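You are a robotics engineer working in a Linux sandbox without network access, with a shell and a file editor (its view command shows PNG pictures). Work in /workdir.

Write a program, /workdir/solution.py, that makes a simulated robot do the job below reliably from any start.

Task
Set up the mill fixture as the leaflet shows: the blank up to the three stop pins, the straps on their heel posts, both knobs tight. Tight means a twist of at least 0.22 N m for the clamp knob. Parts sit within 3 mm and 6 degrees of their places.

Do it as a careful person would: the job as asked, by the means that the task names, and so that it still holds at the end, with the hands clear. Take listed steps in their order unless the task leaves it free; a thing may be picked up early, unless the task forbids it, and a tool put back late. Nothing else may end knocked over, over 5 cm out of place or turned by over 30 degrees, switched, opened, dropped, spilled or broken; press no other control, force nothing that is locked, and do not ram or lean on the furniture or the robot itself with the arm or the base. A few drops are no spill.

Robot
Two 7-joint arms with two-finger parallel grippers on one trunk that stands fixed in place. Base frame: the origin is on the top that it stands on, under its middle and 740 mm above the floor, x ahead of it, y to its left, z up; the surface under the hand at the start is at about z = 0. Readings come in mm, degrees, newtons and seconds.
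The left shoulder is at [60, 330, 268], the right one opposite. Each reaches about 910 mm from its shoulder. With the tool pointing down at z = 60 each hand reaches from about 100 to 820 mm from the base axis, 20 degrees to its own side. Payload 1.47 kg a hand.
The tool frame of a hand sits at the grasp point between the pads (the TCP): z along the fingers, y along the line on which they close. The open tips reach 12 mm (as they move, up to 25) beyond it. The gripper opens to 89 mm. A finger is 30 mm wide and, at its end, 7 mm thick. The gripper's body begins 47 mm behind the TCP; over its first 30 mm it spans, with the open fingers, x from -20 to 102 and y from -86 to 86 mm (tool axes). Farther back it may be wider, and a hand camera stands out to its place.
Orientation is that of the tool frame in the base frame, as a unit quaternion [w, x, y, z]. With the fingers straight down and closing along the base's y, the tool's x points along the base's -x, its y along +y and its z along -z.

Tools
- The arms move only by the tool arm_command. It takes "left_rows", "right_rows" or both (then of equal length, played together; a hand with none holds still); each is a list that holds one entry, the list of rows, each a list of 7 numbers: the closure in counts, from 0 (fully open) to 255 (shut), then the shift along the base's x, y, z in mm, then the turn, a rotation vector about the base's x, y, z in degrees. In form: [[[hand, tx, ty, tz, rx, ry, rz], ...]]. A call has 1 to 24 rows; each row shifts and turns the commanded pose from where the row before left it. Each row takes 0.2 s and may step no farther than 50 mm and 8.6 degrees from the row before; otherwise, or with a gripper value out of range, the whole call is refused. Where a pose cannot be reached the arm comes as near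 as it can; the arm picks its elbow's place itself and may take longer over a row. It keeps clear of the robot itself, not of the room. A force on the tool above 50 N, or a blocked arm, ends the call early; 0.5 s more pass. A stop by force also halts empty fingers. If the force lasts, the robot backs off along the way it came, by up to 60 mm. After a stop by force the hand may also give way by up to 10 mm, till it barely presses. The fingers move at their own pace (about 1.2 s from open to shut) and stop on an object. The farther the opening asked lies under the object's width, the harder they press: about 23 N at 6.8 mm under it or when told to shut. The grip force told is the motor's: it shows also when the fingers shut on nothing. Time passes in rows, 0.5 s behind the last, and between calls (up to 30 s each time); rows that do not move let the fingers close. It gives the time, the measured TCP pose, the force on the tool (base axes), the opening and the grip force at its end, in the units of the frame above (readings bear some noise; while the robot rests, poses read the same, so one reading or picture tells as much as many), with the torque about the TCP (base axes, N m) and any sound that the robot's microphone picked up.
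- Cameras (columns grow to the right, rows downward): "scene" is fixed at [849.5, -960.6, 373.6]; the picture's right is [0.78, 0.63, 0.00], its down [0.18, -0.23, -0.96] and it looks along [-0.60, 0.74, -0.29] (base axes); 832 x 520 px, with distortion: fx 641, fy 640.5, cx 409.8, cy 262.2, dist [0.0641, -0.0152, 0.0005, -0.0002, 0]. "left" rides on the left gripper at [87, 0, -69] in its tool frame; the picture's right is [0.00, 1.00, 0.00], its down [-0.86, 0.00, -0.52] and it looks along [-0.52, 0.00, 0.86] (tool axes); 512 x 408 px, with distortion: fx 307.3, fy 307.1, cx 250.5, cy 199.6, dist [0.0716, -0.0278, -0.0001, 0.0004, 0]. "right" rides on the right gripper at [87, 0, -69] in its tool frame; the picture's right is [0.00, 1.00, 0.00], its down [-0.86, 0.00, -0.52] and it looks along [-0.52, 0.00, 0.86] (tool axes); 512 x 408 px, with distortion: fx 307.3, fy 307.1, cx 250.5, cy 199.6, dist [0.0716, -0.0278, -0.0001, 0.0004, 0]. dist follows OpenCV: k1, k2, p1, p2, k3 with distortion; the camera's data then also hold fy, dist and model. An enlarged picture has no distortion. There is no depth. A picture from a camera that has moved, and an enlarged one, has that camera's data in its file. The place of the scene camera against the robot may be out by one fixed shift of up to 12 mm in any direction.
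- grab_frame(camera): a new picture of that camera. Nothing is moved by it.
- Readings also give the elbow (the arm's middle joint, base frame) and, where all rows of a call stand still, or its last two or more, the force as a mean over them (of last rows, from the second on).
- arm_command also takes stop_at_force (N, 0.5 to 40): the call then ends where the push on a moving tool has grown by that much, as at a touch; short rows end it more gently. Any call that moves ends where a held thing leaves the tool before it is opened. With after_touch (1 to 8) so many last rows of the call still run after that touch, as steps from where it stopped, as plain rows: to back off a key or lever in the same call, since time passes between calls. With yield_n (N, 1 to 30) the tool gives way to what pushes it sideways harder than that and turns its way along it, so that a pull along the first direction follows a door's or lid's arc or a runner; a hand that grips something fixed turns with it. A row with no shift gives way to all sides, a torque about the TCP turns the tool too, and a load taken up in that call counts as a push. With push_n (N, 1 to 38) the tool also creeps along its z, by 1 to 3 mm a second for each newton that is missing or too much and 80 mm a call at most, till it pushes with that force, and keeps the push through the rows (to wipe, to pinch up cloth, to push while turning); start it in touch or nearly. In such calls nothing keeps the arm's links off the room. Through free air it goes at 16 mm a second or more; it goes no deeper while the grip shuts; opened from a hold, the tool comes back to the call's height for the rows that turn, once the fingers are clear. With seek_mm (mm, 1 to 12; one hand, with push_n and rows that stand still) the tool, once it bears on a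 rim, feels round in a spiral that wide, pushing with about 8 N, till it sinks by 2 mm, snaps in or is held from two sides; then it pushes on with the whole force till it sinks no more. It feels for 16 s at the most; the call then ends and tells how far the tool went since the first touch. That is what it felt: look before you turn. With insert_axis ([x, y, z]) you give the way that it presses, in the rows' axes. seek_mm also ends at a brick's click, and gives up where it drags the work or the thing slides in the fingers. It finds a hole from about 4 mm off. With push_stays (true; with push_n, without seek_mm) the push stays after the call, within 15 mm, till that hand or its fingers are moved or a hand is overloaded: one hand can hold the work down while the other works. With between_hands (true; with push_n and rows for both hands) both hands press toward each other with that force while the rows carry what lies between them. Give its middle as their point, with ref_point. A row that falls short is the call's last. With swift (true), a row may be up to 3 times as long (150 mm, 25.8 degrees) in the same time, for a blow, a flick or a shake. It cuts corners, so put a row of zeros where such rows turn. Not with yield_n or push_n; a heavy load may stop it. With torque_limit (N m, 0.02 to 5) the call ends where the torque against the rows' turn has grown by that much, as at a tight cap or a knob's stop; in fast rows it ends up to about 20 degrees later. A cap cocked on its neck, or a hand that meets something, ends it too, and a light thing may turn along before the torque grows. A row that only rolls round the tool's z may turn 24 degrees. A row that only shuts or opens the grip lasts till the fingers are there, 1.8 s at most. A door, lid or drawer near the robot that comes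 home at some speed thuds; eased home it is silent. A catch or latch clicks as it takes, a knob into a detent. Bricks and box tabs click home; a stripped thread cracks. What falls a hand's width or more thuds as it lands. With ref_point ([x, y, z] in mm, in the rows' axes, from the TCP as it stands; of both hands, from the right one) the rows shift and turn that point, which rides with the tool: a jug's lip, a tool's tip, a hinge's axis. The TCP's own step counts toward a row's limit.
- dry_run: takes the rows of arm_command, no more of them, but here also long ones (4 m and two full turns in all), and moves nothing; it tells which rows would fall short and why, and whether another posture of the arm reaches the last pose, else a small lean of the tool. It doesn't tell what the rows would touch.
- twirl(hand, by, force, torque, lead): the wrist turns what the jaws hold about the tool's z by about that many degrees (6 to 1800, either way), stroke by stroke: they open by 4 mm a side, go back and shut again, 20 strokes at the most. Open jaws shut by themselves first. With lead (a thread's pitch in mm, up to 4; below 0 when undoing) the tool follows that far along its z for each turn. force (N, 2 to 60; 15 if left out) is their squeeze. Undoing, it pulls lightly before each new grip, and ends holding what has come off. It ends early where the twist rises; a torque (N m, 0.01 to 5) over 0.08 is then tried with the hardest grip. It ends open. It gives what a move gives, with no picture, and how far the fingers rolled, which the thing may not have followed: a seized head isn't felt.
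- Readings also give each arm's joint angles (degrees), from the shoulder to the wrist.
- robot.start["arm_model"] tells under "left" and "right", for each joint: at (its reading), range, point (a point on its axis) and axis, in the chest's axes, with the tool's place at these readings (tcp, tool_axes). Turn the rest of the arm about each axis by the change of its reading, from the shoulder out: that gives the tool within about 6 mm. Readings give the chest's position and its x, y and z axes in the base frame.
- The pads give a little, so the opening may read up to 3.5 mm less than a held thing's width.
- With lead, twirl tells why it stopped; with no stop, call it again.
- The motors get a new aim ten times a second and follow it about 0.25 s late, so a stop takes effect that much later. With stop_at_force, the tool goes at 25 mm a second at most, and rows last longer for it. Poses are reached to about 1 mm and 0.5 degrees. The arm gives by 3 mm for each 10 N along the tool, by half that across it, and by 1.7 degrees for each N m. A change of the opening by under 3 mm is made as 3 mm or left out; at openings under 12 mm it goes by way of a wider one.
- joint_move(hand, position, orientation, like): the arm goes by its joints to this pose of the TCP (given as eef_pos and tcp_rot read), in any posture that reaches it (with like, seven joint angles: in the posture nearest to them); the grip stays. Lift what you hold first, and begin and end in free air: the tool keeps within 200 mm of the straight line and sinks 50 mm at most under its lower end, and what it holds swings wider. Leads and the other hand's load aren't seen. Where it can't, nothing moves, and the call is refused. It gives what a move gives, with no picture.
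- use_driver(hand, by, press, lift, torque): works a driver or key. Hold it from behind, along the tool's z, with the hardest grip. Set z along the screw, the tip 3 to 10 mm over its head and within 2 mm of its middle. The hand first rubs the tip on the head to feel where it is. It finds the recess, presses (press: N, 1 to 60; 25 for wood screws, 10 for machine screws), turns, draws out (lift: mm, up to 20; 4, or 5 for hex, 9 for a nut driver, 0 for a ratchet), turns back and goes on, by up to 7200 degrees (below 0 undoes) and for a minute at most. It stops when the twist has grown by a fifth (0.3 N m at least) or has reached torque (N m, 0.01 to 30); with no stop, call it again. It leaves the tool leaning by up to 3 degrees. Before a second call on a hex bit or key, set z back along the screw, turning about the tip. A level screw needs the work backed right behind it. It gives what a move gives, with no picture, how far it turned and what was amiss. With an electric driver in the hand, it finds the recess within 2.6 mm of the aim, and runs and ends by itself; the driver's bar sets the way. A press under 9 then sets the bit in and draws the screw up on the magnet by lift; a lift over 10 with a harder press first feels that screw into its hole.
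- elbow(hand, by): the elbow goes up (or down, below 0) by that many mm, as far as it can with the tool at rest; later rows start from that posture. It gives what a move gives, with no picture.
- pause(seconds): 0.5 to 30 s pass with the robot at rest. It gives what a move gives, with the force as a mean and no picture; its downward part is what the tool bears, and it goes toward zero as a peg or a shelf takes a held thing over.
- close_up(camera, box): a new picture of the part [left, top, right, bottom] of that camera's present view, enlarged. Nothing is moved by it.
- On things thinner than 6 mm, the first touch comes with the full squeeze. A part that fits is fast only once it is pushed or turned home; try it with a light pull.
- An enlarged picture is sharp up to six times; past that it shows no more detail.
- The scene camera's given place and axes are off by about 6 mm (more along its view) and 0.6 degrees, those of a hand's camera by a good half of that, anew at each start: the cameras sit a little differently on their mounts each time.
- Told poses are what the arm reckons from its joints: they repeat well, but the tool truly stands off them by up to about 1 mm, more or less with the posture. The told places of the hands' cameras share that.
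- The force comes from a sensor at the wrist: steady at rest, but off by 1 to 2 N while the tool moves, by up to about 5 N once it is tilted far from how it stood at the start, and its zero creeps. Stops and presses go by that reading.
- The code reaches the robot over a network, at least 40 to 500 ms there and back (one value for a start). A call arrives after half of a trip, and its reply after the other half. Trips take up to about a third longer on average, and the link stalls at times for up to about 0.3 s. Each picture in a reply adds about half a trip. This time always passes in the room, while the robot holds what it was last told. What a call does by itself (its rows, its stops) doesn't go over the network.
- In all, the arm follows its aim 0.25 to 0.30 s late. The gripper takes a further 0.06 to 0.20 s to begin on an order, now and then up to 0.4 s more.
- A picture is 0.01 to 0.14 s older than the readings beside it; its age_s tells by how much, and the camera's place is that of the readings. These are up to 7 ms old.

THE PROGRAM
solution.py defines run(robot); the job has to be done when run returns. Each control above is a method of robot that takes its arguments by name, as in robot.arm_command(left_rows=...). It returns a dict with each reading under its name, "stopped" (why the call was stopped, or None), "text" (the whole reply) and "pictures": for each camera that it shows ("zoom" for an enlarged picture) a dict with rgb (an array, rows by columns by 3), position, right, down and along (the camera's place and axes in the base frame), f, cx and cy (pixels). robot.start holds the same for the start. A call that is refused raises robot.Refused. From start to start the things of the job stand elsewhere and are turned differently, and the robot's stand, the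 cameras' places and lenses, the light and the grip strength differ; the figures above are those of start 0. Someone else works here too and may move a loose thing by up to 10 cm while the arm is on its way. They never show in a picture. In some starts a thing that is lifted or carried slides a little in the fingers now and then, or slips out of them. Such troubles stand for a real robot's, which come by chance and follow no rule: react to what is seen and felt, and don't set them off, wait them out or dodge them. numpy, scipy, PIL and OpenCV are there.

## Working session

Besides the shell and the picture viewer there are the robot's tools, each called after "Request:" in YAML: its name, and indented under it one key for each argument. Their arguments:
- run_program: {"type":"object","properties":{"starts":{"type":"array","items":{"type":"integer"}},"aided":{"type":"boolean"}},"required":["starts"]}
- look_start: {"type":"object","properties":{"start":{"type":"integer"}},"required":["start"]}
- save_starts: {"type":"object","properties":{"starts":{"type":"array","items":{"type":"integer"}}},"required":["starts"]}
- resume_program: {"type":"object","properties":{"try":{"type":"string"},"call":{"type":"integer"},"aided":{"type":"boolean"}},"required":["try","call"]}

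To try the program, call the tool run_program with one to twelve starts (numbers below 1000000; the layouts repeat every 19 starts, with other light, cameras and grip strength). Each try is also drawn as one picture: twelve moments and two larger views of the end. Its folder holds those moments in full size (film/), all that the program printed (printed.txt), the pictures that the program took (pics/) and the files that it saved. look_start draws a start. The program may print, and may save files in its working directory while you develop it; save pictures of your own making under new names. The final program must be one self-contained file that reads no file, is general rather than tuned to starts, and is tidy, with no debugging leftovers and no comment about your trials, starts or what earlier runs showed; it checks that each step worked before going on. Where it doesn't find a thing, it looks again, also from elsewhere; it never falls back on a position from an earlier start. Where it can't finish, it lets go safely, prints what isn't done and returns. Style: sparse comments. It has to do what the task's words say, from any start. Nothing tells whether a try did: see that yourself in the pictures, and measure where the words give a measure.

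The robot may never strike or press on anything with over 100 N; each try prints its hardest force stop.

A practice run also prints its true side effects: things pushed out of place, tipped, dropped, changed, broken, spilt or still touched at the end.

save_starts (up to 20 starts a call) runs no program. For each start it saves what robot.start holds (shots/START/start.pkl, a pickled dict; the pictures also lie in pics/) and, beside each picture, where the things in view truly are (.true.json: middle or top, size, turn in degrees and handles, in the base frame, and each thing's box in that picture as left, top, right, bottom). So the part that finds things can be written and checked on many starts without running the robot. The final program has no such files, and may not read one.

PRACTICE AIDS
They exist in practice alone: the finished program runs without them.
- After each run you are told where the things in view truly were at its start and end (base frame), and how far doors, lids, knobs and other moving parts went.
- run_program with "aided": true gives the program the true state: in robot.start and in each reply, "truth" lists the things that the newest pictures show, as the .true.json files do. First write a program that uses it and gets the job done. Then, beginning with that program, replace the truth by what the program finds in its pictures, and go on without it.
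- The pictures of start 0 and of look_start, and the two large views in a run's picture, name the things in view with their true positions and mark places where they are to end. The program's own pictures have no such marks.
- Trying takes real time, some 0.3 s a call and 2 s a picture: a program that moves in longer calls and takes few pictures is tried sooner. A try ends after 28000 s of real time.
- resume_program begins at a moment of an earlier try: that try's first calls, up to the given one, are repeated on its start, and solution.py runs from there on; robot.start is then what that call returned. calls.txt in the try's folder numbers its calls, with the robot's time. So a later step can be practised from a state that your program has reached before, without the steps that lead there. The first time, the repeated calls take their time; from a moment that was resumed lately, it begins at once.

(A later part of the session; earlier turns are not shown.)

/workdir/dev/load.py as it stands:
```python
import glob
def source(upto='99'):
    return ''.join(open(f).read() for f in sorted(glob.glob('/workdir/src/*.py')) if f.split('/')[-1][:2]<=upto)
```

```bash
cd /workdir; cat src/70_handling.py; cat dev/simplan.py dev/brief.sh dev/lg.sh dev/build.py
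```

```text
# ---------------------------------------------------------------- handling one part

class Transfer:
    """A part on its way in one hand; hold is its pose in the tool's frame."""

    def __init__(self, bench, plan):
        self.bench, self.arm, self.part, self.kind = bench, plan.arm, plan.part, plan.part.kind
        _, self.hold, self.width, self.span = plan.grasp
        self.held = False

    @property
    def T(self):
        return self.arm.tool @ self.hold

    @property
    def grasp(self):
        return Grasp(0, self.hold, self.width, self.span)

    def lose(self, why):
        self.held = False
        self.bench.forget(self.part)
        raise Trouble(why)

    def check_grip(self):
        self.part.T = self.T
        if not -5 < self.arm.width - self.width < 3:
            self.lose(f"the {self.kind.name} is not in the fingers")

    def sight(self, tool):
        """Looks at the part anew; gives the tool's pose for taking it."""
        bench, part, before = self.bench, self.part, self.part.T
        if not bench.refit(self.arm.look(around(part.middle, self.kind.shape.radius + 10)), part):
            self.lose(f"the {self.kind.name} is no longer there")
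        return part.T @ inverse(before) @ tool

    def take(self, stance, later):
        bench, arm, part = self.bench, self.arm, self.part
        part.T = alike(self.kind, part.T)[stance.index]
        arm.grip(self.span)
        if not bench.approach(arm, stance, later=[later.posture]):
            raise Trouble(f"the arm found no way to the {self.kind.name}")
        arm.rest()
        tool = self.sight(stance.tool)
        rise = apply(part.T, self.kind.shape.points)[:, 2].max() + 6 - hand_bottom(tool, self.span)
        if not arm.move(pose(rise * arm.way) @ tool, still=2, stop_at_force=10):
            raise Trouble(f"something is in the way to the {self.kind.name}")
        tool = self.sight(tool)
        arm.hone(pose(rise * arm.way) @ tool)
        if not arm.shift(-rise * arm.way, step=3, stop_at_force=7):
            if arm.tool[2, 3] > tool[2, 3] + 2:
                self.lose(f"the fingers met something beside the {self.kind.name}")
            arm.shift(0.8 * arm.way)
        arm.grip(0)
        arm.rest()
        self.hold, self.held = inverse(arm.tool) @ part.T, True
        self.check_grip()
        self.regard(resting=True)
        arm.shift(16 * arm.way, step=4)
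        self.withdraw()
        self.check_grip()

    def regard(self, resting=False):
        """Sees how the part sits in the fingers; tells how far it has slid."""
        shape, before = self.kind.shape, self.T
        view = self.arm.look(apply(before, 1.5 * (shape.points - shape.middle) + shape.middle))
        screens = self.bench.screens(view, self.part.middle, shape.radius, self.part)
        axes, roll = view.tool[:3, :3], 0 if len(self.kind.turns) > 12 else 1
        T, quality = settle([view], shape, before, (2 if resting else 0.1, 1 if resting else 0.1, 0.2, 1, 1 + 3 * resting, roll),
                            2 if resting else 0.5, screens, axes)
        if not resting:
            pivot = pose(apply(before, shape.middle), axes)
            poses = [pivot @ spin(Y, angle) @ inverse(pivot) @ before for angle in range(-30, 31, 5)]
            shifts = np.outer(np.arange(-14, 4, 0.4), Z)
            slid, better = locate(view, shape, poses, shifts, (1, 0.3, 4, 0.5, 4, roll), screens, axes)
            log('   regard',fmt(inverse(view.tool)@T),quality,fmt(inverse(view.tool)@slid),better)
            T = slid if better > quality + 0.12 else before
        self.hold = inverse(view.tool) @ T
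        self.check_grip()
        return norm(apply(T, shape.points) - apply(before, shape.points)).max()

    def withdraw(self):
        self.arm.withdraw(lowest(self.kind, self.T) if self.held else HOVER)

    def carry(self, goals, floor):
        """Takes the part to above one of the goals; gives that one's index."""
        bench, arm = self.bench, self.arm
        for _ in range(3):
            tools = releases(goals, self.grasp, floor)
            load = np.insert(apply(self.hold, self.kind.shape.points[::9]), 3, 0, 1)
            for stance in stances(bench, arm, tools, self.grasp, self.part, goals[0])[:4]:
                arrived = bench.approach(arm, stance, [load])
                self.check_grip()
                if arrived:
                    break
            else:
                break
            arm.rest()
            if self.regard() < 3:
                return stance.index
        raise Trouble(f"the {self.kind.name} cannot be brought to its place")

    def lower(self, goal):
        clear = self.arm.move(goal @ inverse(self.hold), still=2, stop_at_force=8)
        self.check_grip()
        if not clear:
            raise Trouble(f"the {self.kind.name} met something on its way down")

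    def aim(self, place, entry):
        """Holds the part just above that pose on the plate; gives the pose on the bench."""
        bench, arm = self.bench, self.arm
        self.lower(raised(bench.plate @ place, entry + 10))
        self.regard()
        bench.refit_plate(arm, apply(bench.plate, place[:3, 3]), 55)
        arm.hone(raised(bench.plate @ place, entry + 3) @ inverse(self.hold))
        return bench.plate @ place

    def press(self, goal, floor, force=6):
        """Lowers the part till it bears or the fingers near the floor; gives how far it is left short of that."""
        tool = releases(goal[None], self.grasp, floor)[0]
        depth = min(self.T[2, 3] - goal[2, 3] + 3, hand_bottom(self.arm.tool, self.width) - floor - 1)
        self.arm.shift(-depth * Z, step=1.2, stop_at_force=force)
        self.check_grip()
        return self.arm.tool[2, 3] - tool[2, 3]

    def feel(self):
        """Feels round for the hole with the part's end."""
        self.arm.shift(np.zeros(3), still=3, push_n=10, seek_mm=4, insert_axis=[0, 0, -1])
        self.arm.aim = self.arm.told
        self.check_grip()

    def insert(self, place, entry):
        for _ in range(3):
            goal = self.aim(place, entry)
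            short = self.press(goal, DECK)
            if short > 1.2:
                self.feel()
                short = self.press(goal, DECK, 12)
            if short < 2:
                return
        raise Trouble(f"the {self.kind.name} does not go home")

    def set_down(self, goals):
        goal = goals[self.carry(goals, 0)]
        try:
            self.lower(raised(releases(goal[None], self.grasp, 0)[0] @ self.hold, 6))
        except Trouble:
            self.bench.unknown.append(pillar(50, 0, 40, *goal[:2, 3]))
            raise
        self.press(goal, 0)
        self.let_go()
        self.part.T = raised(self.T, goal[2, 3] - self.T[2, 3])

    def put_aside(self):
        """Sets the part down on a free spot, in the way of resting that is nearest to how it hangs."""
        rest = max(self.kind.rests, key=lambda rest: rest[2, :3] @ self.T[2, :3])
        for spot in free_spots(self.bench, self.part):
            goals = np.array([flat(*spot, yaw) @ rest for yaw in ANY])
            if stances(self.bench, self.arm, releases(goals, self.grasp, 0), self.grasp, self.part, goals[0]):
                return self.set_down(goals)
        raise Trouble(f"there is no room to set the {self.kind.name} down")

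    def abandon(self):
        """Lowers the part on to whatever is under it, and leaves it there."""
        self.arm.shift(-lowest(self.kind, self.T) * Z, step=4, stop_at_force=5)
        self.let_go()
        self.bench.forget(self.part)

    def let_go(self):
        self.part.T, self.held = self.T, False
        self.arm.grip(self.span)


# offline kinematic stand-in for the robot: tests planning and routing only
exec(open('/workdir/dev/offline.py').read()); exec(open('/workdir/dev/hooks.py').read())
NAMES={'stop pin':'pin','heel post':'post','aluminium blank':'blank','strap clamp':'strap','height puck':'puck','clamp knob':'knob','pin rack':'rack'}
class Fake:
    class Refused(Exception): pass
    def __init__(s,k):
        s.start=pickle.load(open(f'/workdir/shots/{k%19}/start.pkl','rb')); s.q={a:PARK.copy() for a in ('left','right')}; s.w={a:OPEN for a in s.q}
        s.ch={a:Chain(s.start['arm_model'][a],np.array(s.start['chest position'],float)) for a in s.q}; s.start.update(s.reply()); s.worst=(99,''); s.n=0; s.swing=0
    def reply(s,text=''):
        r={'stopped':None,'text':text}
        for a in s.q:
            T=s.ch[a].forward(s.q[a])[0][0]
            r.update({a+'_eef_pos':T[:3,3],a+'_tcp_rot':np.roll(Rotation.from_matrix(T[:3,:3]).as_quat(),1),a+'_joint angles':s.q[a].copy(),a+'_gripper_width':s.w[a],a+'_wrist_force':np.zeros(3),a+'_moment':np.zeros(3)})
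        return r
    def check(s,a,q,what):
        b=s.bench; arm=b.arms[a=='right']; o=b.other(arm); o.width=s.w[o.side]; balls=hand_balls(s.w[a])
        g=s.ch[a].gaps(q,balls[balls[:,3]>10],b.furniture()[:-3]+o.solids)
        if g.min()<s.worst[0]: s.worst=(round(g.min()),what,int(g.min(0).argmin()))
    def joint_move(s,hand,like,**k):
        s.check(hand,np.linspace(s.q[hand],like,12),'joint'); s.swing+=np.abs(s.q[hand]-like)[:6].max(); s.q[hand]=np.array(like); s.n+=1; return s.reply()
    def pause(s,**k): return s.reply()
    def arm_command(s,**k):
        a='left' if 'left_rows' in k else 'right'; rows=np.array(k[a+'_rows'][0]); s.w[a]=OPEN-rows[-1,0]*.3495 if rows[-1,0]<250 else s.job.transfer.width
        if np.abs(rows[:,1:]).max()>0:
            T=s.ch[a].forward(s.q[a])[0][0]; d=rows[:,1:].sum(0); G=pose(T[:3,3]+d[:3],Rotation.from_rotvec(d[3:],degrees=True).as_matrix()@T[:3,:3])
            q,ok=s.ch[a].solve(G[None],s.q[a][None],12); s.check(a,q,'line'); s.q[a]=q[0]
        return s.reply()
def layout(k):
    d=sorted(x for x in glob.glob('/workdir/runs/*/bench.pkl') if int(x.split('start')[1].split('/')[0].split('_')[0])%19==k%19)[-1]
    P,L,le,parts=pickle.load(open(d,'rb')); parts=[Part(KIND[n],T) for n,T in parts if norm(T[:2,3])>40]
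    for p in parts:
        if abs(lowest(p.kind,p.T))<4: p.T=raised(p.T,-lowest(p.kind,p.T) if not upright(p.T) else -p.T[2,3])
    for t in truth(k):
        n=NAMES.get(t['name'])
        if n and sum(p.kind.name==n for p in parts)<KIND[n].count and all(norm(p.middle[:2]-t['centre'][:2])>20 for p in parts if p.kind.name==n): parts.append(Part(KIND[n],flat(*t['centre'][:2],t['yaw'],9 if n in('pin','post') and t['centre'][2]>23.5 else 0)))
    return P,L,parts
def sight(s,tool): return tool
Transfer.sight=sight; Transfer.regard=lambda s,resting=False:(s.check_grip(),0)[1]
Arm.look=lambda s,*a,**k:None; Bench.refit_plate=lambda s,*a:None; Job.is_home=lambda s,a,p,k:True; Arm.twirl=lambda s,*a:True
Arm.hone=lambda s,g:s.move(g); Transfer.press=lambda s,goal,floor,force=6:(s.arm.move(releases(goal[None],s.grasp,floor)[0]),s.check_grip(),0)[2]
Bench.search=lambda s,*a:None; Bench.take_stock=lambda s:setattr(s,"surveys",9)
def shake(b,rng,share,far=100):
    for p in b.parts:
        if p.kind.pinches and rng.random()<share:
            for _ in range(50):
                T=pose(turn(Z,rng.uniform(0,360))@X*rng.uniform(.5*far,far))@pose(p.middle)@spin(Z,rng.uniform(-20,20))@pose(-p.middle)@p.T
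                if nearest(b.things(p)+b.fixed(b.arms[0])+b.arms[0].chain.column,apply(T,p.kind.shape.points)).min()>8: p.T=T; break
def fill(job,seat):
    for _ in range(16):
        try:
            if job.fill(seat): return
        except Trouble as e: print(e)
        finally: job.clear()
    raise Stuck('gave up')
def trial(k,seed,prep=None):
    r=Fake(k); job=r.job=Job(r); b=r.bench=job.bench; b.plate,b.leaflet,b.parts=layout(k); notes=[]
    if prep: prep(b,np.random.default_rng(seed*100+k))
    elif seed: shake(b,np.random.default_rng(seed*100+k),0.7)
    globals()['print']=lambda *a:notes.append(str(a[0])); ch=job.choose
    def choose(kind,places):
        p=ch(kind,places)
        if not p.floor or p.cost>95: notes.append(f'{p.part.kind.name}:{"" if p.floor else "aside"}{p.cost:.0f}')
        return p
    job.choose=choose; t0=time.time()
    for seat in SEATS:
        try: fill(job,seat)
        except Stuck as e:
            loose=[p for p in b.parts if p.kind is seat.kind and not p.seat]
            notes.append(f'STUCK {e} '+' '.join(fmt(p) for p in loose))
            if loose: loose[0].seat=seat; loose[0].T=b.plate@seat.T
    _b.print(k,seed,'t%.0f'%(time.time()-t0),'swing %.0f'%r.swing,r.worst,'; '.join(dict.fromkeys(notes)),flush=True); return job
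if __name__=='__main__' and len(sys.argv)>2:
    for seed in eval(sys.argv[2]):
        for k in eval(sys.argv[1]): trial(k,seed)
#!/bin/bash
/workdir/dev/lg.sh $1 | grep -E "left the tool|DROP|PRINT|search|take |set_down|put_aside|out of reach|above 50|force on" | sed -E 's/ z[0-9]+ t([0-9]+) r[0-9]+\]/ t\1]/; s/\.[0-9]\b//g; s/ -> None//; s/arr\([0-9, ]*\)//' | cut -c1-${2:-170}
#!/bin/bash
cat /workdir/runs/$1*/log.txt | sed -E 's/z\(([^)]*)\)/(\1)/g; s/-?0\.00\b/0/g; s/(\.[0-9]{2})[0-9]{4,}/\1/g; s/ z[0-9]+ t[0-9]+ r[0-9]+\]/&/' 
import glob,re
s=''.join(open(f).read() for f in sorted(glob.glob('/workdir/src/*.py')))
s=''.join(l for l in s.splitlines(True) if not l.strip().startswith('log('))
open('/workdir/solution.py','w').write(s.rstrip()+'\n')
compile(s,'solution','exec'); print(len(s.splitlines()),'lines; longest',max(map(len,s.splitlines())))
```

```bash
cd /workdir/tmp; (timeout 560 python3 ../dev/simplan.py "range(0,10)" "[0]" > sp_a.txt 2>&1 &  timeout 560 python3 ../dev/simplan.py "range(10,19)" "[0]" > sp_b.txt 2>&1; wait); cat sp_a.txt sp_b.txt | cut -c1-250
```

```text
0 0 t53 swing 2087 (5, 'joint', 6) 
1 0 t39 swing 1734 (6, 'line', 2) 
2 0 t31 swing 1503 (9, 'line', 2) 
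3 0 t48 swing 1458 (22, 'joint', 7) pin:aside281; pin:aside130
4 0 t47 swing 1658 (21, 'line', 2) 
5 0 t47 swing 1199 (21, 'line', 4) 
6 0 t37 swing 2077 (2, 'line', 4) 
7 0 t63 swing 2619 (20, 'joint', 4) pin:aside210; pin:aside121; post:aside96
8 0 t43 swing 1584 (21, 'line', 10) knob:110
9 0 t42 swing 1626 (10, 'line', 2) 
10 0 t55 swing 2508 (3, 'line', 2) 
11 0 t61 swing 1584 (7, 'line', 2) strap:161
12 0 t58 swing 1827 (17, 'line', 4) 
13 0 t110 swing 2775 (2, 'joint', 24) the arm found no way to the strap; strap:122
14 0 t120 swing 2671 (8, 'joint', 6) blank:101; the arm found no way to the blank; blank:123; blank:159
15 0 t76 swing 2706 (7, 'line', 10) 
16 0 t30 swing 1399 (28, 'line', 10) 
```

```bash
cd /workdir; cp solution.py tmp/solution_clean_027.py; grep -h "DROPS" runs/026*/solution.py runs/024*/solution.py 2>/dev/null | sort -u | cut -c1-400; ls runs | tail -30; ls runs/026_start58; cat dev/hooks.py dev/quick.py
```

```text
QUICK=False; DROPS={57:['pin','knob'],58:['post','strap'],61:['blank','puck'],62:['pin','knob','knob'],65:['strap','post','puck'],66:['blank','pin','knob']}; exec(open('/workdir/dev/main.py').read())
QUICK=True; SEED=100; DROPS={57:['pin','pin','post','strap','knob'],58:['pin','blank','strap','knob','puck'],61:['pin','post','strap','knob','puck'],62:['pin','post','post','knob','knob'],65:['pin','pin','strap','strap','knob'],66:['blank','pin','post','knob','puck']}; exec(open('/workdir/dev/main.py').read())
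019_start15
019_start16
019_start17
019_start18
020_start11
021_start16
022_start30
022_start32
022_start33
022_start36
023_start38
023_start40
023_start41
023_start44
023_start45
023_start52
024_start57
024_start58
024_start61
024_start62
024_start65
024_start66
025_start57
025_start58
025_start61
025_start62
025_start65
025_start66
026_start58
026_start62
calls.txt
film
film.png
log.txt
pics
printed.txt
solution.py
import time as _t, pickle as _p, functools as _f, builtins as _b
np.set_printoptions(precision=1,suppress=True,linewidth=170)
_log=open('log.txt','w'); _t0=_t.time(); _c0=_t.process_time(); _state={'n':0,'z':0,'t':0}
def log(*a): _b.print('[%d z%d t%.0f r%.0f]'%(_state['n'],_state['z'],_state['t'],_t.time()-_t0),*a,file=_log,flush=True)
class Spy:
    def __init__(s,r): s._r=r; s.start=r.start; s.Refused=r.Refused
    def __getattr__(s,k):
        f=getattr(s._r,k)
        def g(**kw):
            q0=_state.get('q',[0,0])[kw.get('hand')=='right']
            try: r=f(**kw)
            except s._r.Refused as e:
                _state['n']+=1; log('REFUSED',k,str(e)[:300],np.round(kw.get('position',0)),np.round(kw.get('like',0)),'from',_state.get('q')); raise
            _state['n']+=1; _state['t']=r.get('time',_state['t'])
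            if 'left_joint angles' in r: _state['q']=[np.round(r[a+'_joint angles']).astype(int).tolist() for a in ('left','right')]
            if k=='joint_move':
                q=np.array(r[kw['hand']+'_joint angles'])
                if r.get('stopped') or np.abs(q-kw['like']).max()>12: log('  posture',kw['hand'],q.round(),'like',np.round(kw['like']),'from',q0,'other',_state['q'][kw['hand']=='left'])
            if k=='close_up': _state['z']+=1
            if r.get('stopped'): log('  stopped',k,str(r['stopped']).split('; the commanded')[0].replace('the force on the tool changed by as much as was asked','touch')[:200])
            if k=='twirl' or 'seek_mm' in kw or 'sound' in r['text'] or 'out of reach' in r['text'] or 'fall short' in r['text']:
                log('  text',k,' | '.join(l for l in r['text'].split('\n') if not any(w in l for w in ('eef_pos','tcp_rot','joint angles','elbow:','chest','joints allow','moment:','wrist_force','time:','grasp_force')))[:600])
            return r
        return g
def fmt(v):
    if isinstance(v,np.ndarray) and v.shape==(4,4):
        return '<%.1f %.1f %.1f y%.1f z(%.2f %.2f %.2f)>'%(*v[:3,3],heading(v),*v[:3,2])
    if isinstance(v,np.ndarray): return np.array2string(v,precision=1) if v.size<13 else 'arr%s'%(v.shape,)
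    if isinstance(v,Kind): return v.name
    if isinstance(v,Part): return v.kind.name+fmt(v.T)
    if isinstance(v,Arm): return v.side
    if isinstance(v,Seat): return v.name
    if isinstance(v,Stance): return 'st%.0f'%v.cost+fmt(v.tool)
    if isinstance(v,(float,np.floating)): return '%.2f'%v
    if isinstance(v,(tuple,list)): return '('+', '.join(fmt(x) for x in v)+')' if len(v)<8 else 'list%d'%len(v)
    if isinstance(v,(str,int,bool,np.bool_)) or v is None: return str(v)
    return type(v).__name__
def trace(owner,*names):
    for name in names:
        def wrap(f,name=name):
            @_f.wraps(f)
            def g(*a,**k):
                try: r=f(*a,**k)
                except Trouble as e: log(name,*[fmt(x) for x in a[owner is not None:]],'TROUBLE',e); raise
                log(name,*[fmt(x) for x in a[owner is not None:]],'->',fmt(r)); return r
            return g
        if owner is None: globals()[name]=wrap(globals()[name])
        else: setattr(owner,name,wrap(getattr(owner,name)))
import os,glob
def quick(b):
    k=int(os.getcwd().split('start')[-1])
    f=sorted(glob.glob(f'/workdir/runs/*_start{k}/bench.pkl'))[-1]
    for arm in b.arms: arm.shift(max(420 - arm.tool[2, 3], 0) * Z)
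    for arm in b.arms + b.arms[:1]:
        arm.travel(PARK, b.furniture() + [TABLE] + b.other(arm).solids)
    b.plate,b.leaflet,le,parts=pickle.load(open(f,'rb'))[:4]
    for a,e in zip(b.arms,le): a.lens_error=e; a.look()
    b.parts=[Part(KIND[n],T) for n,T in parts if norm(T[:2,3])>40]
    for p in b.parts:
        if abs(lowest(p.kind,p.T))<4: p.T=raised(p.T,-lowest(p.kind,p.T) if not upright(p.T) else -p.T[2,3])
def restore(b,done):
    k=int(os.getcwd().split('start')[-1].split('_')[0])
    f=sorted(glob.glob(f'/workdir/runs/*_start{k}/bench.pkl'))[-1]
    b.plate,b.leaflet,le,parts=pickle.load(open(f,'rb'))[:4]
    for a,e in zip(b.arms,le): a.lens_error=e; a.opening=a.width; a.look()
    b.parts=[Part(KIND[n],T) for n,T in parts if norm(T[:2,3])>40]
    for seat,at in zip(SEATS,done):
        p=min([p for p in b.parts if p.kind is seat.kind and not p.seat],key=lambda p:norm(p.middle[:2]-at) if at else 0)
        p.T=b.plate@seat.T; p.seat=seat
```

```bash
cd /workdir; echo "QUICK=True; SEED=200; DROPS={57:['pin','post','strap','knob'],58:['pin','blank','strap','puck'],61:['pin','post','knob'],62:['pin','post','knob'],65:['pin','strap','knob'],66:['blank','post','puck']}; exec(open('/workdir/dev/main.py').read())" > solution.py
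```

```text
(no output)
```

Request:
run_program:
  starts: [57,58]

```text
start 57: the program ran to its end; ended at 2295 s after 1015 calls; force stops 0; side effects: none; picture: runs/027_start57/film.png
truly, at the start (base frame, mm): stop pin middle [117.0, -92.0, 16.0], turned -146.0 degrees; stop pin middle [71.0, -158.0, 16.0], turned 77.0 degrees; heel post middle [400.0, -114.0, 23.0], turned -160.0 degrees; aluminium blank middle [236.0, -390.0, 13.0], turned 51.0 degrees; strap clamp middle [381.0, -454.0, 5.0], turned 87.0 degrees; strap clamp middle [568.0, -464.0, 5.0], turned -36.0 degrees; height puck middle [26.0, -126.0, 19.0], turned -139.0 degrees; clamp knob middle [507.0, -516.0, 12.0], turned -124.0 degrees; clamp knob middle [638.0, -334.0, 12.0], turned 65.0 degrees; pin rack middle [267.0, -72.0, 11.0], turned -45.0 degrees; fixture leaflet middle [627.0, -99.0, 133.0], turned -43.0 degrees
truly, at the end (base frame, mm): stop pin middle [420.0, -256.0, 23.0], turned -45.0 degrees; stop pin middle [451.0, -287.0, 23.0], turned -112.0 degrees; heel post middle [351.0, -227.0, 30.0], turned 36.0 degrees; heel post middle [480.0, -356.0, 30.0], turned 48.0 degrees; aluminium blank middle [416.0, -290.0, 33.0], turned 135.0 degrees; strap clamp middle [369.0, -245.0, 50.0], turned 135.0 degrees; strap clamp middle [462.0, -338.0, 50.0], turned -45.0 degrees; height puck middle [412.0, -346.0, 23.0], turned 90.0 degrees; clamp knob middle [369.0, -246.0, 66.0], turned 158.0 degrees; clamp knob middle [461.0, -335.0, 66.0], turned 80.0 degrees; fixture leaflet middle [627.0, -99.0, 133.0], turned -43.0 degrees; pin rack middle [267.0, -72.0, 11.0], turned -45.0 degrees; reel of wire middle [232.0, 402.0, 22.0], turned -35.0 degrees
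stop pin 1: the pin is not in the fingers
stop pin 3: the pin cannot be brought to its place
stop pin 3: the pin cannot be brought to its place
stop pin 3: the pin cannot be brought to its place
stop pin 3: the pin cannot be brought to its place
stop pin 3: the pin cannot be brought to its place
heel post 1: the post is not in the fingers
strap 1: the strap is not in the fingers
strap 2: the strap is no longer there
knob 1: the knob is not in the fingers
height puck: the puck is not in the fingers
The fixture is set up.

start 58: the program ran to its end; ended at 1917 s after 923 calls; force stops 0; side effects: none; picture: runs/027_start58/film.png
truly, at the start (base frame, mm): stop pin middle [651.0, 370.0, 16.0], turned 120.0 degrees; stop pin middle [352.0, 547.0, 16.0], turned -52.0 degrees; stop pin middle [677.0, 387.0, 16.0], turned -129.0 degrees; heel post middle [598.0, 514.0, 23.0], turned 149.0 degrees; heel post middle [530.0, 231.0, 23.0], turned -37.0 degrees; aluminium blank middle [679.0, 273.0, 13.0], turned -65.0 degrees; strap clamp middle [379.0, 78.0, 5.0], turned 20.0 degrees; strap clamp middle [76.0, 92.0, 5.0], turned -133.0 degrees; height puck middle [566.0, 253.0, 19.0], turned 103.0 degrees; clamp knob middle [88.0, -87.0, 12.0], turned -107.0 degrees; fixture leaflet middle [513.0, -23.0, 133.0], turned -133.0 degrees; pin rack middle [564.0, 369.0, 11.0], turned -135.0 degrees
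truly, at the end (base frame, mm): stop pin middle [380.0, 217.0, 23.0], turned -158.0 degrees; stop pin middle [349.0, 186.0, 23.0], turned 112.0 degrees; stop pin middle [379.0, 254.0, 23.0], turned 84.0 degrees; heel post middle [409.0, 285.0, 30.0], turned 180.0 degrees; heel post middle [280.0, 156.0, 30.0], turned -44.0 degrees; aluminium blank middle [346.0, 221.0, 33.0], turned -135.0 degrees; strap clamp middle [298.0, 174.0, 50.0], turned -136.0 degrees; strap clamp middle [392.0, 267.0, 50.0], turned 45.0 degrees; height puck middle [290.0, 225.0, 23.0], turned 58.0 degrees; clamp knob middle [300.0, 174.0, 66.0], turned -77.0 degrees; clamp knob middle [389.0, 265.0, 66.0], turned -156.0 degrees; fixture leaflet middle [515.0, -26.0, 133.0], turned -133.0 degrees; pin rack middle [563.0, 371.0, 11.0], turned -137.0 degrees
stop pin 1: the pin is not in the fingers
blank: the blank is not in the fingers
strap 1: the strap is not in the fingers
height puck: the puck cannot be brought to its place
there is no room to set the puck down
there is no room to set the puck down
there is no room to set the puck down
there is no room to set the puck down
height puck: the puck is not in the fingers
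height puck: the puck is not in the fingers
The fixture is set up.
```

```bash
cd /workdir; dev/lg.sh 027_start57 | awk '/stop pin 2 ->|fill stop pin 2/,/fill stop pin 3 -> True/' | cut -c1-220 | head -90
```

```text
[114 z28 t226 r220] fill stop pin 2 -> True
[115 z28 t228 r222] search (pin) -> None
[121 z29 t250 r247]    locate 0.70
[121 z29 t250 r247] refit pin<193.8 -321.1 7.0 y140.9 (0.78 -0.63 0)> moved 2.1 True
[123 z30 t256 r252]    locate 0.54
[123 z30 t256 r252] refit pin<193.6 -321.2 7.0 y140.9 (0.78 -0.63 0)> moved 0.2 True
[130 z31 t268 r262] take st35<218.4 -339.5 30.7 y-39.2 (-0.39 0.32 -0.87)> st16<309.6 26.4 29.0 y-45.0 (0.61 -0.61 -0.50)> -> None
[135 z32 t275 r273]    regard <-13.7 0.1 35.3 y-178.1 (0.87 -0.01 -0.50)> 0.76 <-13.8 0.0 35.4 y-177.8 (0.87 -0.01 -0.50)> 0.77
[137 z32 t284 r281]   stopped arm_command stopped in row 8 (right hand): touch
[137 z32 t284 r281] press <326.3 9.7 0.0 y135.0 (0 0 1.00)> 0 -> 0.50
[138 z32 t285 r282] set_down arr(24, 4, 4) -> None
[138 z32 t285 r282] fill stop pin 3 -> False
[139 z32 t287 r284] search (pin) -> None
[148 z33 t305 r300]    locate 0.78
[148 z33 t305 r300] refit pin<327.8 9.5 0.0 y135.1 (0 0 1.00)> moved 1.5 True
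[150 z34 t311 r304]    locate 0.71
[150 z34 t311 r304] refit pin<327.8 9.8 0.0 y135.1 (0 0 1.00)> moved 0.3 True
[160 z35 t327 r317] take st0<327.2 8.3 41.9 y-44.9 (0.18 -0.18 -0.97)> st14<451.8 -287.7 50.4 y-59.7 (0.13 -0.22 -0.97)> -> None
[160 z35 t327 r317] fill stop pin 3 TROUBLE the pin cannot be brought to its place
[160 z35 t327 r317] PRINT stop pin 3: the pin cannot be brought to its place
[163 z36 t332 r324]    regard <-11.7 0.0 39.0 y-179.5 (0.26 0 -0.97)> 0.60 <-11.7 0.0 39.0 y-179.5 (0.26 0 -0.97)> 0.62
[165 z36 t340 r331]   stopped arm_command stopped in row 8 (left hand): touch
[165 z36 t340 r331] press <326.3 9.7 0.0 y45.0 (0 0 1.00)> 0 -> 0.56
[166 z36 t342 r332] set_down arr(24, 4, 4) -> None
[166 z36 t342 r332] put_aside -> None
[167 z36 t344 r333] search (pin) -> None
[172 z36 t358 r347]   posture right [ 30.  -1.  22. 133.   0.  48.  -8.] like [ 52.  -1.   0. 133.   0.  48.  -8.] from [10, 6, 1, 106, 0, 69, -4] other [30, -50, 0, 132, 0, 98, 0]
[174 z37 t359 r348]    locate 0.89
[174 z37 t359 r348] refit pin<324.9 8.9 0.0 y-120.3 (0 0 1.00)> moved 1.7 True
[176 z38 t364 r352]    locate 0.84
[176 z38 t364 r352] refit pin<325.2 8.9 0.0 y-120.3 (0 0 1.00)> moved 0.3 True
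[186 z39 t380 r365] take st15<326.6 9.3 39.0 y59.7 (0 0 -1.00)> st15<451.0 -286.4 47.4 y-74.7 (0 0 -1.00)> -> None
[186 z39 t380 r365] fill stop pin 3 TROUBLE the pin cannot be brought to its place
[186 z39 t380 r365] PRINT stop pin 3: the pin cannot be brought to its place
[187 z39 t383 r368]   posture right [ 30.  -1.  22. 133.   1.  48. -99.] like [ 51.  -1.   1. 133.   1.  48. -99.] from [30, -1, 22, 133, 0, 47, -8] other [30, -50, 0, 132, 0, 98, 0]
[189 z40 t384 r371]    regard <0.3 -0.2 38.1 y-179.6 (0.01 0 -1.00)> 0.61 <0.4 -0.2 38.1 y-179.6 (0.01 0 -1.00)> 0.62
[191 z40 t393 r379]   stopped arm_command stopped in row 8 (right hand): touch
[191 z40 t393 r379] press <326.3 9.7 0.0 y-30.0 (0 0 1.00)> 0 -> 0.45
[192 z40 t394 r381] set_down arr(24, 4, 4) -> None
[192 z40 t394 r381] put_aside -> None
[193 z40 t396 r382] search (pin) -> None
[199 z41 t421 r414]    locate 0.86
[199 z41 t421 r414] refit pin<328.4 10.2 0.0 y-135.0 (0 0 1.00)> moved 1.9 True
[201 z42 t426 r418]    locate 0.82
[201 z42 t426 r418] refit pin<328.3 9.9 0.0 y-135.0 (0 0 1.00)> moved 0.4 True
[211 z43 t442 r428] take st33<328.2 11.9 42.2 y45.0 (0.18 0.18 -0.97)> st14<452.2 -288.5 50.6 y-59.7 (0.13 -0.22 -0.97)> -> None
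[211 z43 t442 r428] fill stop pin 3 TROUBLE the pin cannot be brought to its place
[211 z43 t442 r428] PRINT stop pin 3: the pin cannot be brought to its place
[214 z44 t450 r438]    regard <-12.3 0.2 39.4 y-179.5 (0.25 -0.01 -0.97)> 0.57 <-12.2 0.2 39.4 y-179.5 (0.25 -0.01 -0.97)> 0.58
[216 z44 t459 r444]   stopped arm_command stopped in row 8 (left hand): touch
[216 z44 t459 r444] press <326.3 9.7 0.0 y-30.0 (0 0 1.00)> 0 -> 0.81
[217 z44 t460 r445] set_down arr(24, 4, 4) -> None
[217 z44 t460 r445] put_aside -> None
[218 z44 t462 r446] search (pin) -> None
[225 z45 t492 r480]    locate 0.70
[225 z45 t492 r480] refit pin<324.5 8.2 0.0 y75.1 (0 0 1.00)> moved 2.3 True
[227 z46 t497 r484]    locate 0.68
[227 z46 t497 r484] refit pin<324.5 8.6 0.0 y75.1 (0 0 1.00)> moved 0.4 True
[237 z47 t513 r495] take st49<326.6 9.4 39.0 y-104.9 (-0.01 0 -1.00)> st16<451.1 -286.5 47.4 y-74.7 (0 0 -1.00)> -> None
[237 z47 t513 r495] fill stop pin 3 TROUBLE the pin cannot be brought to its place
[237 z47 t513 r495] PRINT stop pin 3: the pin cannot be brought to its place
[240 z48 t517 r500]    regard <0.6 0.1 38.7 y-179.7 (0.01 -0.01 -1.00)> 0.62 <0.7 0.1 38.6 y-179.7 (0.01 -0.01 -1.00)> 0.62
[242 z48 t525 r507]   stopped arm_command stopped in row 8 (right hand): touch
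[242 z48 t525 r507] press <326.3 9.7 0.0 y150.0 (0 0 1.00)> 0 -> 0.47
[243 z48 t527 r508] set_down arr(24, 4, 4) -> None
[243 z48 t527 r508] put_aside -> None
[244 z48 t529 r509] search (pin) -> None
[251 z49 t571 r569]    locate 0.86
[251 z49 t571 r569] refit pin<327.2 10.8 0.0 y-90.3 (0 -0.01 1.00)> moved 1.1 True
[253 z50 t576 r572]    locate 0.79
[253 z50 t576 r572] refit pin<327.1 10.5 0.0 y-90.3 (0 -0.01 1.00)> moved 0.4 True
[263 z51 t592 r584] take st73<326.4 8.2 41.9 y89.7 (0 -0.25 -0.97)> st17<451.0 -287.9 50.4 y90.2 (0.01 -0.26 -0.97)> -> None
[263 z51 t592 r584] fill stop pin 3 TROUBLE the pin cannot be brought to its place
[263 z51 t592 r584] PRINT stop pin 3: the pin cannot be brought to its place
[266 z52 t598 r591]    regard <12.8 -0.5 39.1 y-179.5 (-0.24 0.02 -0.97)> 0.70 <12.8 -0.5 39.1 y-179.5 (-0.24 0.02 -0.97)> 0.70
[268 z52 t606 r599]   stopped arm_command stopped in row 8 (left hand): touch
[268 z52 t606 r599] press <326.3 9.7 0.0 y90.0 (0 0 1.00)> 0 -> 1.05
[269 z52 t608 r600] set_down arr(24, 4, 4) -> None
[269 z52 t608 r600] put_aside -> None
[270 z52 t609 r602] search (pin) -> None
[277 z53 t651 r662]    locate 0.80
[277 z53 t651 r662] refit pin<323.7 9.0 0.0 y14.9 (0 0 1.00)> moved 2.2 True
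[279 z54 t656 r665]    locate 0.78
[279 z54 t656 r665] refit pin<323.8 9.3 0.0 y14.9 (0 0 1.00)> moved 0.3 True
[289 z55 t671 r677] take st95<326.0 9.4 39.0 y-165.1 (0 0 -1.00)> st15<451.0 -286.4 47.4 y-74.7 (0 0 -1.00)> -> None
[292 z56 t678 r686]    regard <0.3 -0.2 40.1 y-179.8 (0 0.01 -1.00)> 0.63 <0.3 -0.2 40.0 y-179.7 (0 0.01 -1.00)> 0.68
[294 z57 t683 r691]    regard <0.2 -0.2 40.1 y-179.6 (0 0.01 -1.00)> 0.62 <0.3 -0.2 40.0 y-179.6 (0 0.01 -1.00)> 0.68
[295 z58 t683 r692]    plate False <0.3 -2.1 -1.5 y0.3 (0 0 1.00)> 0.82
[300 z58 t694 r701] press <449.8 -287.9 6.9 y105.6 (0 0 1.00)> 20 -> 0.63
[302 z59 t695 r703]    plate False <-0.1 0.1 0.0 y0.1 (0 0 1.00)> 0.72
```

```bash
cd /workdir; dev/lg.sh 027_start58 | awk '/fill knob 2/,0' | cut -c1-240 | head -70
```

```text
[725 z128 t1495 r1436] fill knob 2 -> True
[726 z128 t1497 r1437] search (puck) -> None
[733 z129 t1516 r1462]    locate 0.63
[733 z129 t1516 r1462] refit puck<697.5 151.8 12.0 y-35.8 (-0.81 0.59 0)> moved 1.8 True
[735 z130 t1520 r1465]    locate 0.67
[735 z130 t1520 r1465] refit puck<698.7 152.5 12.0 y-35.3 (-0.82 0.58 0)> moved 1.5 True
[745 z131 t1535 r1478] take st14<684.7 164.8 30.8 y54.2 (-0.29 -0.41 -0.87)> st3<331.7 27.1 30.8 y54.2 (-0.29 -0.41 -0.87)> -> None
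[750 z132 t1542 r1487]    regard <9.7 18.6 18.7 y-178.6 (0 -1.00 0.01)> 0.25 <10.6 18.7 21.0 y179.7 (0 -1.00 -0.01)> 0.71
[750 z132 t1542 r1487] set_down arr(1, 4, 4) TROUBLE the puck cannot be brought to its place
[750 z132 t1542 r1487] fill height puck TROUBLE the puck cannot be brought to its place
[750 z132 t1542 r1487] PRINT height puck: the puck cannot be brought to its place
[750 z132 t1542 r1487] put_aside TROUBLE there is no room to set the puck down
[750 z132 t1542 r1487] PRINT there is no room to set the puck down
[750 z132 t1542 r1487] put_aside TROUBLE there is no room to set the puck down
[750 z132 t1542 r1487] PRINT there is no room to set the puck down
[750 z132 t1542 r1488] put_aside TROUBLE there is no room to set the puck down
[750 z132 t1542 r1488] PRINT there is no room to set the puck down
[750 z132 t1542 r1488] put_aside TROUBLE there is no room to set the puck down
[750 z132 t1542 r1488] PRINT there is no room to set the puck down
[759 z134 t1562 r1507] identify View puck [327.3  20.   19. ] 20.98 -> (<342.0 11.2 12.0 y-35.1 (-0.82 0.58 0)>, 0.60)
[759 z134 t1562 r1507] search (puck) -> None
[774 z135 t1608 r1559]    locate 0.55
[774 z135 t1608 r1559] refit puck<342.4 11.9 12.0 y-35.9 (-0.81 0.59 0)> moved 0.7 True
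[776 z136 t1613 r1564]    locate 0.54
[776 z136 t1613 r1564] refit puck<342.5 11.9 12.0 y-35.7 (-0.81 0.58 0)> moved 0.1 True
[786 z137 t1628 r1576]   stopped arm_command stopped in row 5 (right hand): the held thing left the tool
[786 z137 t1628 r1576] take st24<310.1 33.7 27.0 y-35.1 (0.71 -0.50 -0.50)> st0<341.3 36.4 39.0 y45.0 (-0.35 -0.35 -0.87)> TROUBLE the puck is not in the fingers
[786 z137 t1628 r1576] fill height puck TROUBLE the puck is not in the fingers
[786 z137 t1628 r1576] PRINT height puck: the puck is not in the fingers
[792 z139 t1639 r1585] identify View puck [329.7  17.   19. ] 20.98 -> (<343.8 8.1 12.0 y-35.8 (-0.81 0.59 0)>, 0.57)
[793 z140 t1639 r1587] identify View puck [279.6 236.4  19. ] 20.98 -> (<305.2 241.2 32.6 y49.5 (-0.65 -0.76 0)>, 0.39)
[797 z142 t1644 r1592] identify View puck [329.8  22.6  19. ] 20.98 -> (<343.7 6.5 12.0 y-35.4 (-0.82 0.58 0)>, 0.61)
[797 z142 t1644 r1592] search (puck) -> None
[802 z143 t1676 r1637]    locate 0.77
[802 z143 t1676 r1637] refit puck<343.2 7.5 12.0 y-35.7 (-0.81 0.58 0)> moved 1.1 True
[804 z144 t1680 r1640]    locate 0.82
[804 z144 t1680 r1640] refit puck<343.8 7.6 12.0 y-35.6 (-0.81 0.58 0)> moved 0.6 True
[814 z145 t1694 r1652] take st17<319.5 23.6 30.6 y144.6 (0.41 -0.29 -0.87)> st16<229.4 20.2 29.6 y-45.0 (0.61 -0.61 -0.50)> -> None
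[818 z146 t1702 r1661]    regard <-15.9 -0.2 30.5 y-178.0 (0.87 -0.01 -0.50)> 0.81 <-16.0 -0.2 30.5 y-178.1 (0.87 -0.01 -0.50)> 0.81
[820 z146 t1709 r1669]   stopped arm_command stopped in row 7 (right hand): touch
[820 z146 t1709 r1669] press <242.5 7.1 0.0 y135.0 (0 0 1.00)> 0 -> 0.94
[821 z146 t1711 r1670] set_down arr(24, 4, 4) -> None
[821 z146 t1711 r1670] fill height puck -> False
[822 z146 t1712 r1672] search (puck) -> None
[828 z147 t1730 r1694]    locate 0.91
[828 z147 t1730 r1694] refit puck<242.3 6.3 0.0 y-120.1 (0 0 1.00)> moved 0.8 True
[830 z148 t1734 r1697]    locate 0.83
[830 z148 t1734 r1697] refit puck<241.9 6.2 0.0 y-120.1 (0 0 1.00)> moved 0.4 True
[840 z149 t1748 r1708] take st15<242.3 7.2 42.9 y59.9 (0 0 -1.00)> st33<290.9 224.1 47.5 y135.6 (0 0 -1.00)> -> None
[841 z149 t1749 r1710] DROP <230.7 7.1 124.0 y-104.1 (0.07 0.14 0.99)>
[844 z149 t1754 r1713] fill height puck TROUBLE the puck is not in the fingers
[844 z149 t1754 r1713] PRINT height puck: the puck is not in the fingers
[849 z151 t1761 r1720] identify View puck [ 246.9 -179.8   19. ] 20.98 -> (<253.2 -153.9 12.0 y97.4 (0.13 -0.99 0)>, 0.51)
[850 z152 t1761 r1721] identify View puck [278.2 235.2  19. ] 20.98 -> (<265.8 189.2 32.6 y-119.9 (0.50 0.87 0)>, 0.52)
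[854 z154 t1765 r1725] identify View puck [ 254.8 -169.6   19. ] 20.98 -> (<252.6 -154.8 12.0 y97.0 (0.12 -0.99 0)>, 0.74)
[854 z154 t1765 r1725] search (puck) -> None
[864 z155 t1818 r1804]    locate 0.77
[864 z155 t1818 r1804] refit puck<251.3 -154.7 12.0 y97.4 (0.13 -0.99 0)> moved 1.3 True
[866 z156 t1823 r1808]    locate 0.76
[866 z156 t1823 r1808] refit puck<251.4 -155.3 12.0 y97.4 (0.13 -0.99 0)> moved 0.6 True
[876 z157 t1837 r1821] take st2<256.2 -184.2 30.6 y-83.0 (-0.06 0.50 -0.87)> st16<172.3 -6.8 29.6 y-165.0 (-0.84 -0.22 -0.50)> -> None
[880 z158 t1843 r1829]    regard <-16.4 0.0 31.9 y-176.2 (0.87 -0.01 -0.50)> 0.67 <-16.7 0.0 32.1 y-175.9 (0.87 -0.01 -0.50)> 0.70
[882 z158 t1851 r1837]   stopped arm_command stopped in row 7 (left hand): touch
[882 z158 t1851 r1837] press <154.4 -11.6 0.0 y15.0 (0 0 1.00)> 0 -> 1.78
[883 z158 t1852 r1838] set_down arr(24, 4, 4) -> None
[883 z158 t1852 r1838] fill height puck -> False
[884 z158 t1854 r1839] search (puck) -> None
[893 z159 t1872 r1856]    locate 0.90
[893 z159 t1872 r1856] refit puck<154.3 -10.5 0.0 y-105.0 (0 0 1.00)> moved 0.6 True
[895 z160 t1877 r1860]    locate 0.83
```

```bash
cd /workdir; cat dev/ed.py; grep -n "DECK" src/6* src/7* src/8* dev/*.py | cut -c1-170
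```

```text
def sub(f,a,b):
    f='/workdir/src/'+f if '/' not in f else f
    s=open(f).read(); assert s.count(a)==1,(f,s.count(a),a); open(f,'w').write(s.replace(a,b))
def between(f,a,b,new):
    f='/workdir/src/'+f if '/' not in f else f
    s=open(f).read(); assert s.count(a)==1,(f,s.count(a),a); i=s.index(a); j=s.index(b,i+1) if b else len(s)
    open(f,'w').write(s[:i]+new+s[j:])
src/60_planning.py:158:            plan = ahead.plan(goals, DECK, 150)
src/70_handling.py:134:            short = self.press(goal, DECK)
src/70_handling.py:137:                short = self.press(goal, DECK, 12)
src/80_job.py:23:        plans = list(filter(None, (reach.plan(goals, DECK, 170) for reach in standing)))
src/80_job.py:26:        for plan in chain((plan_detour(reach, goals) for reach in loose), (reach.plan(goals, DECK) for reach in standing),
src/80_job.py:46:        transfer.insert(places[transfer.carry(plan.goals, DECK)], seat.entry)
src/80_job.py:95:        at = (5, span / 2 - 38, DECK + 8 + fingertip(span))
dev/plantest.py:14:        plans=[p for p in (plan_transfer(b,p,p.T,goals,DECK) for p in loose) if p]
```

```bash
cd /workdir; dev/brief.sh 027_start58 170 | head -60; dev/lg.sh 027_start58 | grep -E "offset|plate (False|True)" | cut -c1-120 | head -70
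```

```text
[8 t12] search (pin)
[25 t44] take st0<349 544 40 y30 (0 0 -1.00)> st46<377 253 47 y-134 (0 0 -1.00)>
[26 t46] DROP <288 442 109 y173 (0.29 0.14 0.95)>
[29 t51] PRINT stop pin 1: the pin is not in the fingers
[45 t65] search (pin)
[62 t98] take st0<676 386 40 y15 (0 0 -1.00)> st46<377 253 47 y-134 (0 0 -1.00)>
[77 t121] search (pin)
[94 t145] take st0<650 368 41 y-0 (0 0 -1.00)> st16<379 216 47 y-89 (0 0 -1.00)>
[109 t168] search (pin)
[128 t207] take st40<344 396 27 y-37 (0.69 -0.53 -0.50)> st1<269 -9 36 y-105 (0.13 0.48 -0.87)>
[138 t226] set_down 
[139 t227] search (pin)
[158 t258] take st0<275 10 40 y59 (0 0 -1.00)> st15<348 187 47 y15 (0 0 -1.00)>
[172 t278] search (blank)
[189 t307] take st1<679 271 26 y-64 (0 0 -1.00)> st40<334 228 47 y45 (0 0 -1.00)>
[190 t308] DROP <521 244 155 y90 (0.14 -0.05 0.99)>
[193 t313] PRINT blank: the blank is not in the fingers
[202 t318] search (blank)
[219 t354] take st16<506 208 26 y48 (0 0 -1.00)> st22<318 212 47 y45 (0 0 -1.00)>
[243 t394] search (post)
[260 t422] take st0<595 511 42 y15 (0 0 -1.00)> st16<408 284 49 y45 (0 0 -1.00)>
[274 t442] search (post)
[298 t489] take st19<565 205 30 y-7 (-0.26 0.03 -0.97)> st4<119 -12 30 y-7 (-0.26 0.03 -0.97)>
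[307 t507] set_down 
[308 t508] search (post)
[330 t563] take st18<136 -15 27 y173 (-0.86 0.10 -0.50)> st0<291 20 39 y45 (-0.35 -0.35 -0.87)>
[337 t578] set_down 
[338 t580] search (post)
[354 t611] take st17<278 7 42 y135 (0 0 -1.00)> st18<282 155 48 y-134 (0 0 -1.00)>
[368 t632] search (strap)
[385 t660] take st1<380 75 26 y20 (0 0 -1.00)> st4<391 267 71 y45 (0 0 -1.00)>
[386 t662] DROP <360 134 128 y33 (0.13 0.19 0.97)>
[389 t666] PRINT strap 1: the strap is not in the fingers
[399 t681] search (strap)
[417 t712] take st31<75 91 26 y47 (0 0 -1.00)> st7<390 268 71 y-134 (0 0 -1.00)>
[434 t738] search (strap)
[451 t792] take st19<391 9 26 y132 (0 0 -1.00)> st23<197 -70 26 y-138 (0 0 -1.00)>
[457 t804] set_down 
[458 t806] search (strap)
[479 t848] take st24<210 -58 23 y-137 (-0.64 -0.58 -0.50)> st16<352 60 25 y179 (0.50 0 -0.87)>
[488 t865] set_down 
[489 t868] search (strap)
[508 t898] take st3<363 60 26 y-90 (0 0 -1.00)> st3<298 173 72 y45 (0 0 -1.00)>
[525 t934] search (knob)
[541 t958] take st0<174 44 32 y70 (0 0 -1.00)> st0<299 175 95 y81 (0 0 -1.00)>
[626 t1188] search (knob)
[652 t1230] take st20<88 -85 32 y-106 (0 0 -1.00)> st2<389 266 95 y9 (0 0 -1.00)>
[726 t1497] search (puck)
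[745 t1535] take st14<684 164 30 y54 (-0.29 -0.41 -0.87)> st3<331 27 30 y54 (-0.29 -0.41 -0.87)>
[750 t1542] set_down  TROUBLE the puck cannot be brought to its place
[750 t1542] PRINT height puck: the puck cannot be brought to its place
[750 t1542] put_aside TROUBLE there is no room to set the puck down
[750 t1542] PRINT there is no room to set the puck down
[750 t1542] put_aside TROUBLE there is no room to set the puck down
[750 t1542] PRINT there is no room to set the puck down
[750 t1542] put_aside TROUBLE there is no room to set the puck down
[750 t1542] PRINT there is no room to set the puck down
[750 t1542] put_aside TROUBLE there is no room to set the puck down
[750 t1542] PRINT there is no room to set the puck down
[759 t1562] search (puck)
[69 z22 t108 r110]    plate False <0.1 1.0 -0.7 y0.0 (0 0 1.00)> 0.93
[76 z23 t118 r120]    plate False <-0.2 -0.3 0.4 y-0.1 (0 0 1.00)> 0.83
[76 z23 t118 r120] offset stop pin 1 <-0.5 0.1 0.1 y0.0 (0.01 0 1.00)> 0.67
[101 z29 t155 r150]    plate False <-1.6 -1.2 0.6 y0.0 (0 0 1.00)> 0.67
[108 z30 t166 r159]    plate False <-0.9 -0.9 0.3 y-0.3 (0 0 1.00)> 0.62
[108 z30 t166 r159] offset stop pin 2 <0.6 0.8 -0.5 y-0.0 (-0.01 0 1.00)> 0.83
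[164 z40 t266 r259]    plate False <1.0 0.9 0.3 y-0.0 (0 0 1.00)> 0.76
[171 z41 t276 r271]    plate False <0.1 0.3 0.0 y0.1 (0 0 1.00)> 0.70
[171 z41 t276 r272] offset stop pin 3 <0.9 -0.5 -0.1 y0.0 (-0.02 0.01 1.00)> 0.88
[225 z56 t363 r355]    plate False <0.5 0.6 -0.5 y-0.1 (0 0 1.00)> 0.83
[236 z57 t380 r370]    plate False <0.1 -0.1 -0.2 y0.0 (0 0 1.00)> 0.87
[242 z58 t392 r386]    plate False <0.1 -0.2 0.0 y-0.0 (0 0 1.00)> 0.80
[242 z58 t392 r386] offset blank <-1.0 0.6 -0.0 y-0.0 (0 0 1.00)> 0.87
[266 z64 t429 r420]    plate False <-1.2 1.1 -0.7 y0.6 (0 0 1.00)> 0.88
[273 z65 t440 r430]    plate False <0.3 -0.1 -0.0 y-0.0 (0 0 1.00)> 0.78
[273 z65 t440 r430] offset heel post 1 <-0.2 0.0 0.3 y0.0 (-0.01 0 1.00)> 0.76
[360 z79 t619 r603]    plate False <0.9 -1.3 0.7 y-0.5 (0 0 1.00)> 0.88
[367 z80 t630 r614]    plate False <-0.6 0.0 -0.2 y0.0 (0 0 1.00)> 0.83
[367 z80 t630 r614] offset heel post 2 <0.2 0.2 0.6 y0.0 (0.01 0 1.00)> 0.69
[390 z84 t666 r647]    plate False <0.3 -0.8 0.0 y-0.1 (0 0 1.00)> 0.86
[390 z84 t666 r647] offset blank <-0.6 0.6 0.0 y-0.1 (0 0 1.00)> 0.93
[426 z94 t723 r706]    plate False <0.5 1.9 0.2 y0.0 (0 0 1.00)> 0.89
[433 z95 t736 r721]    plate False <-0.3 -0.1 -0.1 y-0.0 (0 0 1.00)> 0.78
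[433 z95 t736 r721] offset strap 1 <0.1 -0.2 0.1 y-0.5 (0 0 1.00)> 0.81
[517 z110 t907 r910]    plate False <-0.5 -1.8 0.5 y-0.0 (0 0 1.00)> 0.94
[523 z111 t932 r966]    plate False <0.0 0.0 -0.4 y0.0 (0 0 1.00)> 0.92
[523 z111 t932 r967] offset strap 2 <0.8 -0.4 -0.3 y-0.9 (-0.01 0 1.00)> 0.82
[525 z112 t934 r968]    plate False <0.1 0.2 -0.0 y-0.1 (0 0 1.00)> 0.92
[525 z112 t934 r968] offset blank <-0.5 0.5 0.0 y0.0 (0 0 1.00)> 0.95
[547 z118 t966 r1000]    plate False <0.5 0.3 0.1 y-0.0 (0 0 1.00)> 0.92
[559 z119 t984 r1014]    plate False <-0.5 -0.1 -0.1 y0.1 (0 0 1.00)> 0.90
[625 z120 t1186 r1181]    plate False <0.6 0.3 0.3 y0.1 (0 0 1.00)> 0.92
[625 z120 t1186 r1182] offset knob 1 <0.2 -0.0 0.3 y57.7 (0 0 1.00)> 0.75
[661 z126 t1240 r1219]    plate False <0.4 1.7 -1.0 y0.2 (0 0 1.00)> 0.84
[674 z127 t1260 r1233]    plate False <0.7 -1.0 0.1 y-0.0 (0 0 1.00)> 0.93
[725 z128 t1495 r1435]    plate False <-2.3 0.6 1.1 y0.0 (0 0 1.00)> 0.65
[725 z128 t1495 r1436] offset knob 2 <0.1 -0.0 -1.0 y51.1 (0 0.01 1.00)> 0.71
[912 z164 t1900 r1883]    plate False <0.2 -1.0 -0.3 y-0.4 (0 0 1.00)> 0.86
[919 z165 t1912 r1895]    plate False <0.0 0.0 0.0 y-0.0 (0 0 1.00)> 0.0
[920 z166 t1912 r1895]    plate True <-0.2 0.2 0.4 y-0.1 (0 0 1.00)> 0.80
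[920 z166 t1912 r1896] offset height puck <-0.0 0.4 -0.0 y-0.0 (0 -0.03 1.00)> 0.74
```

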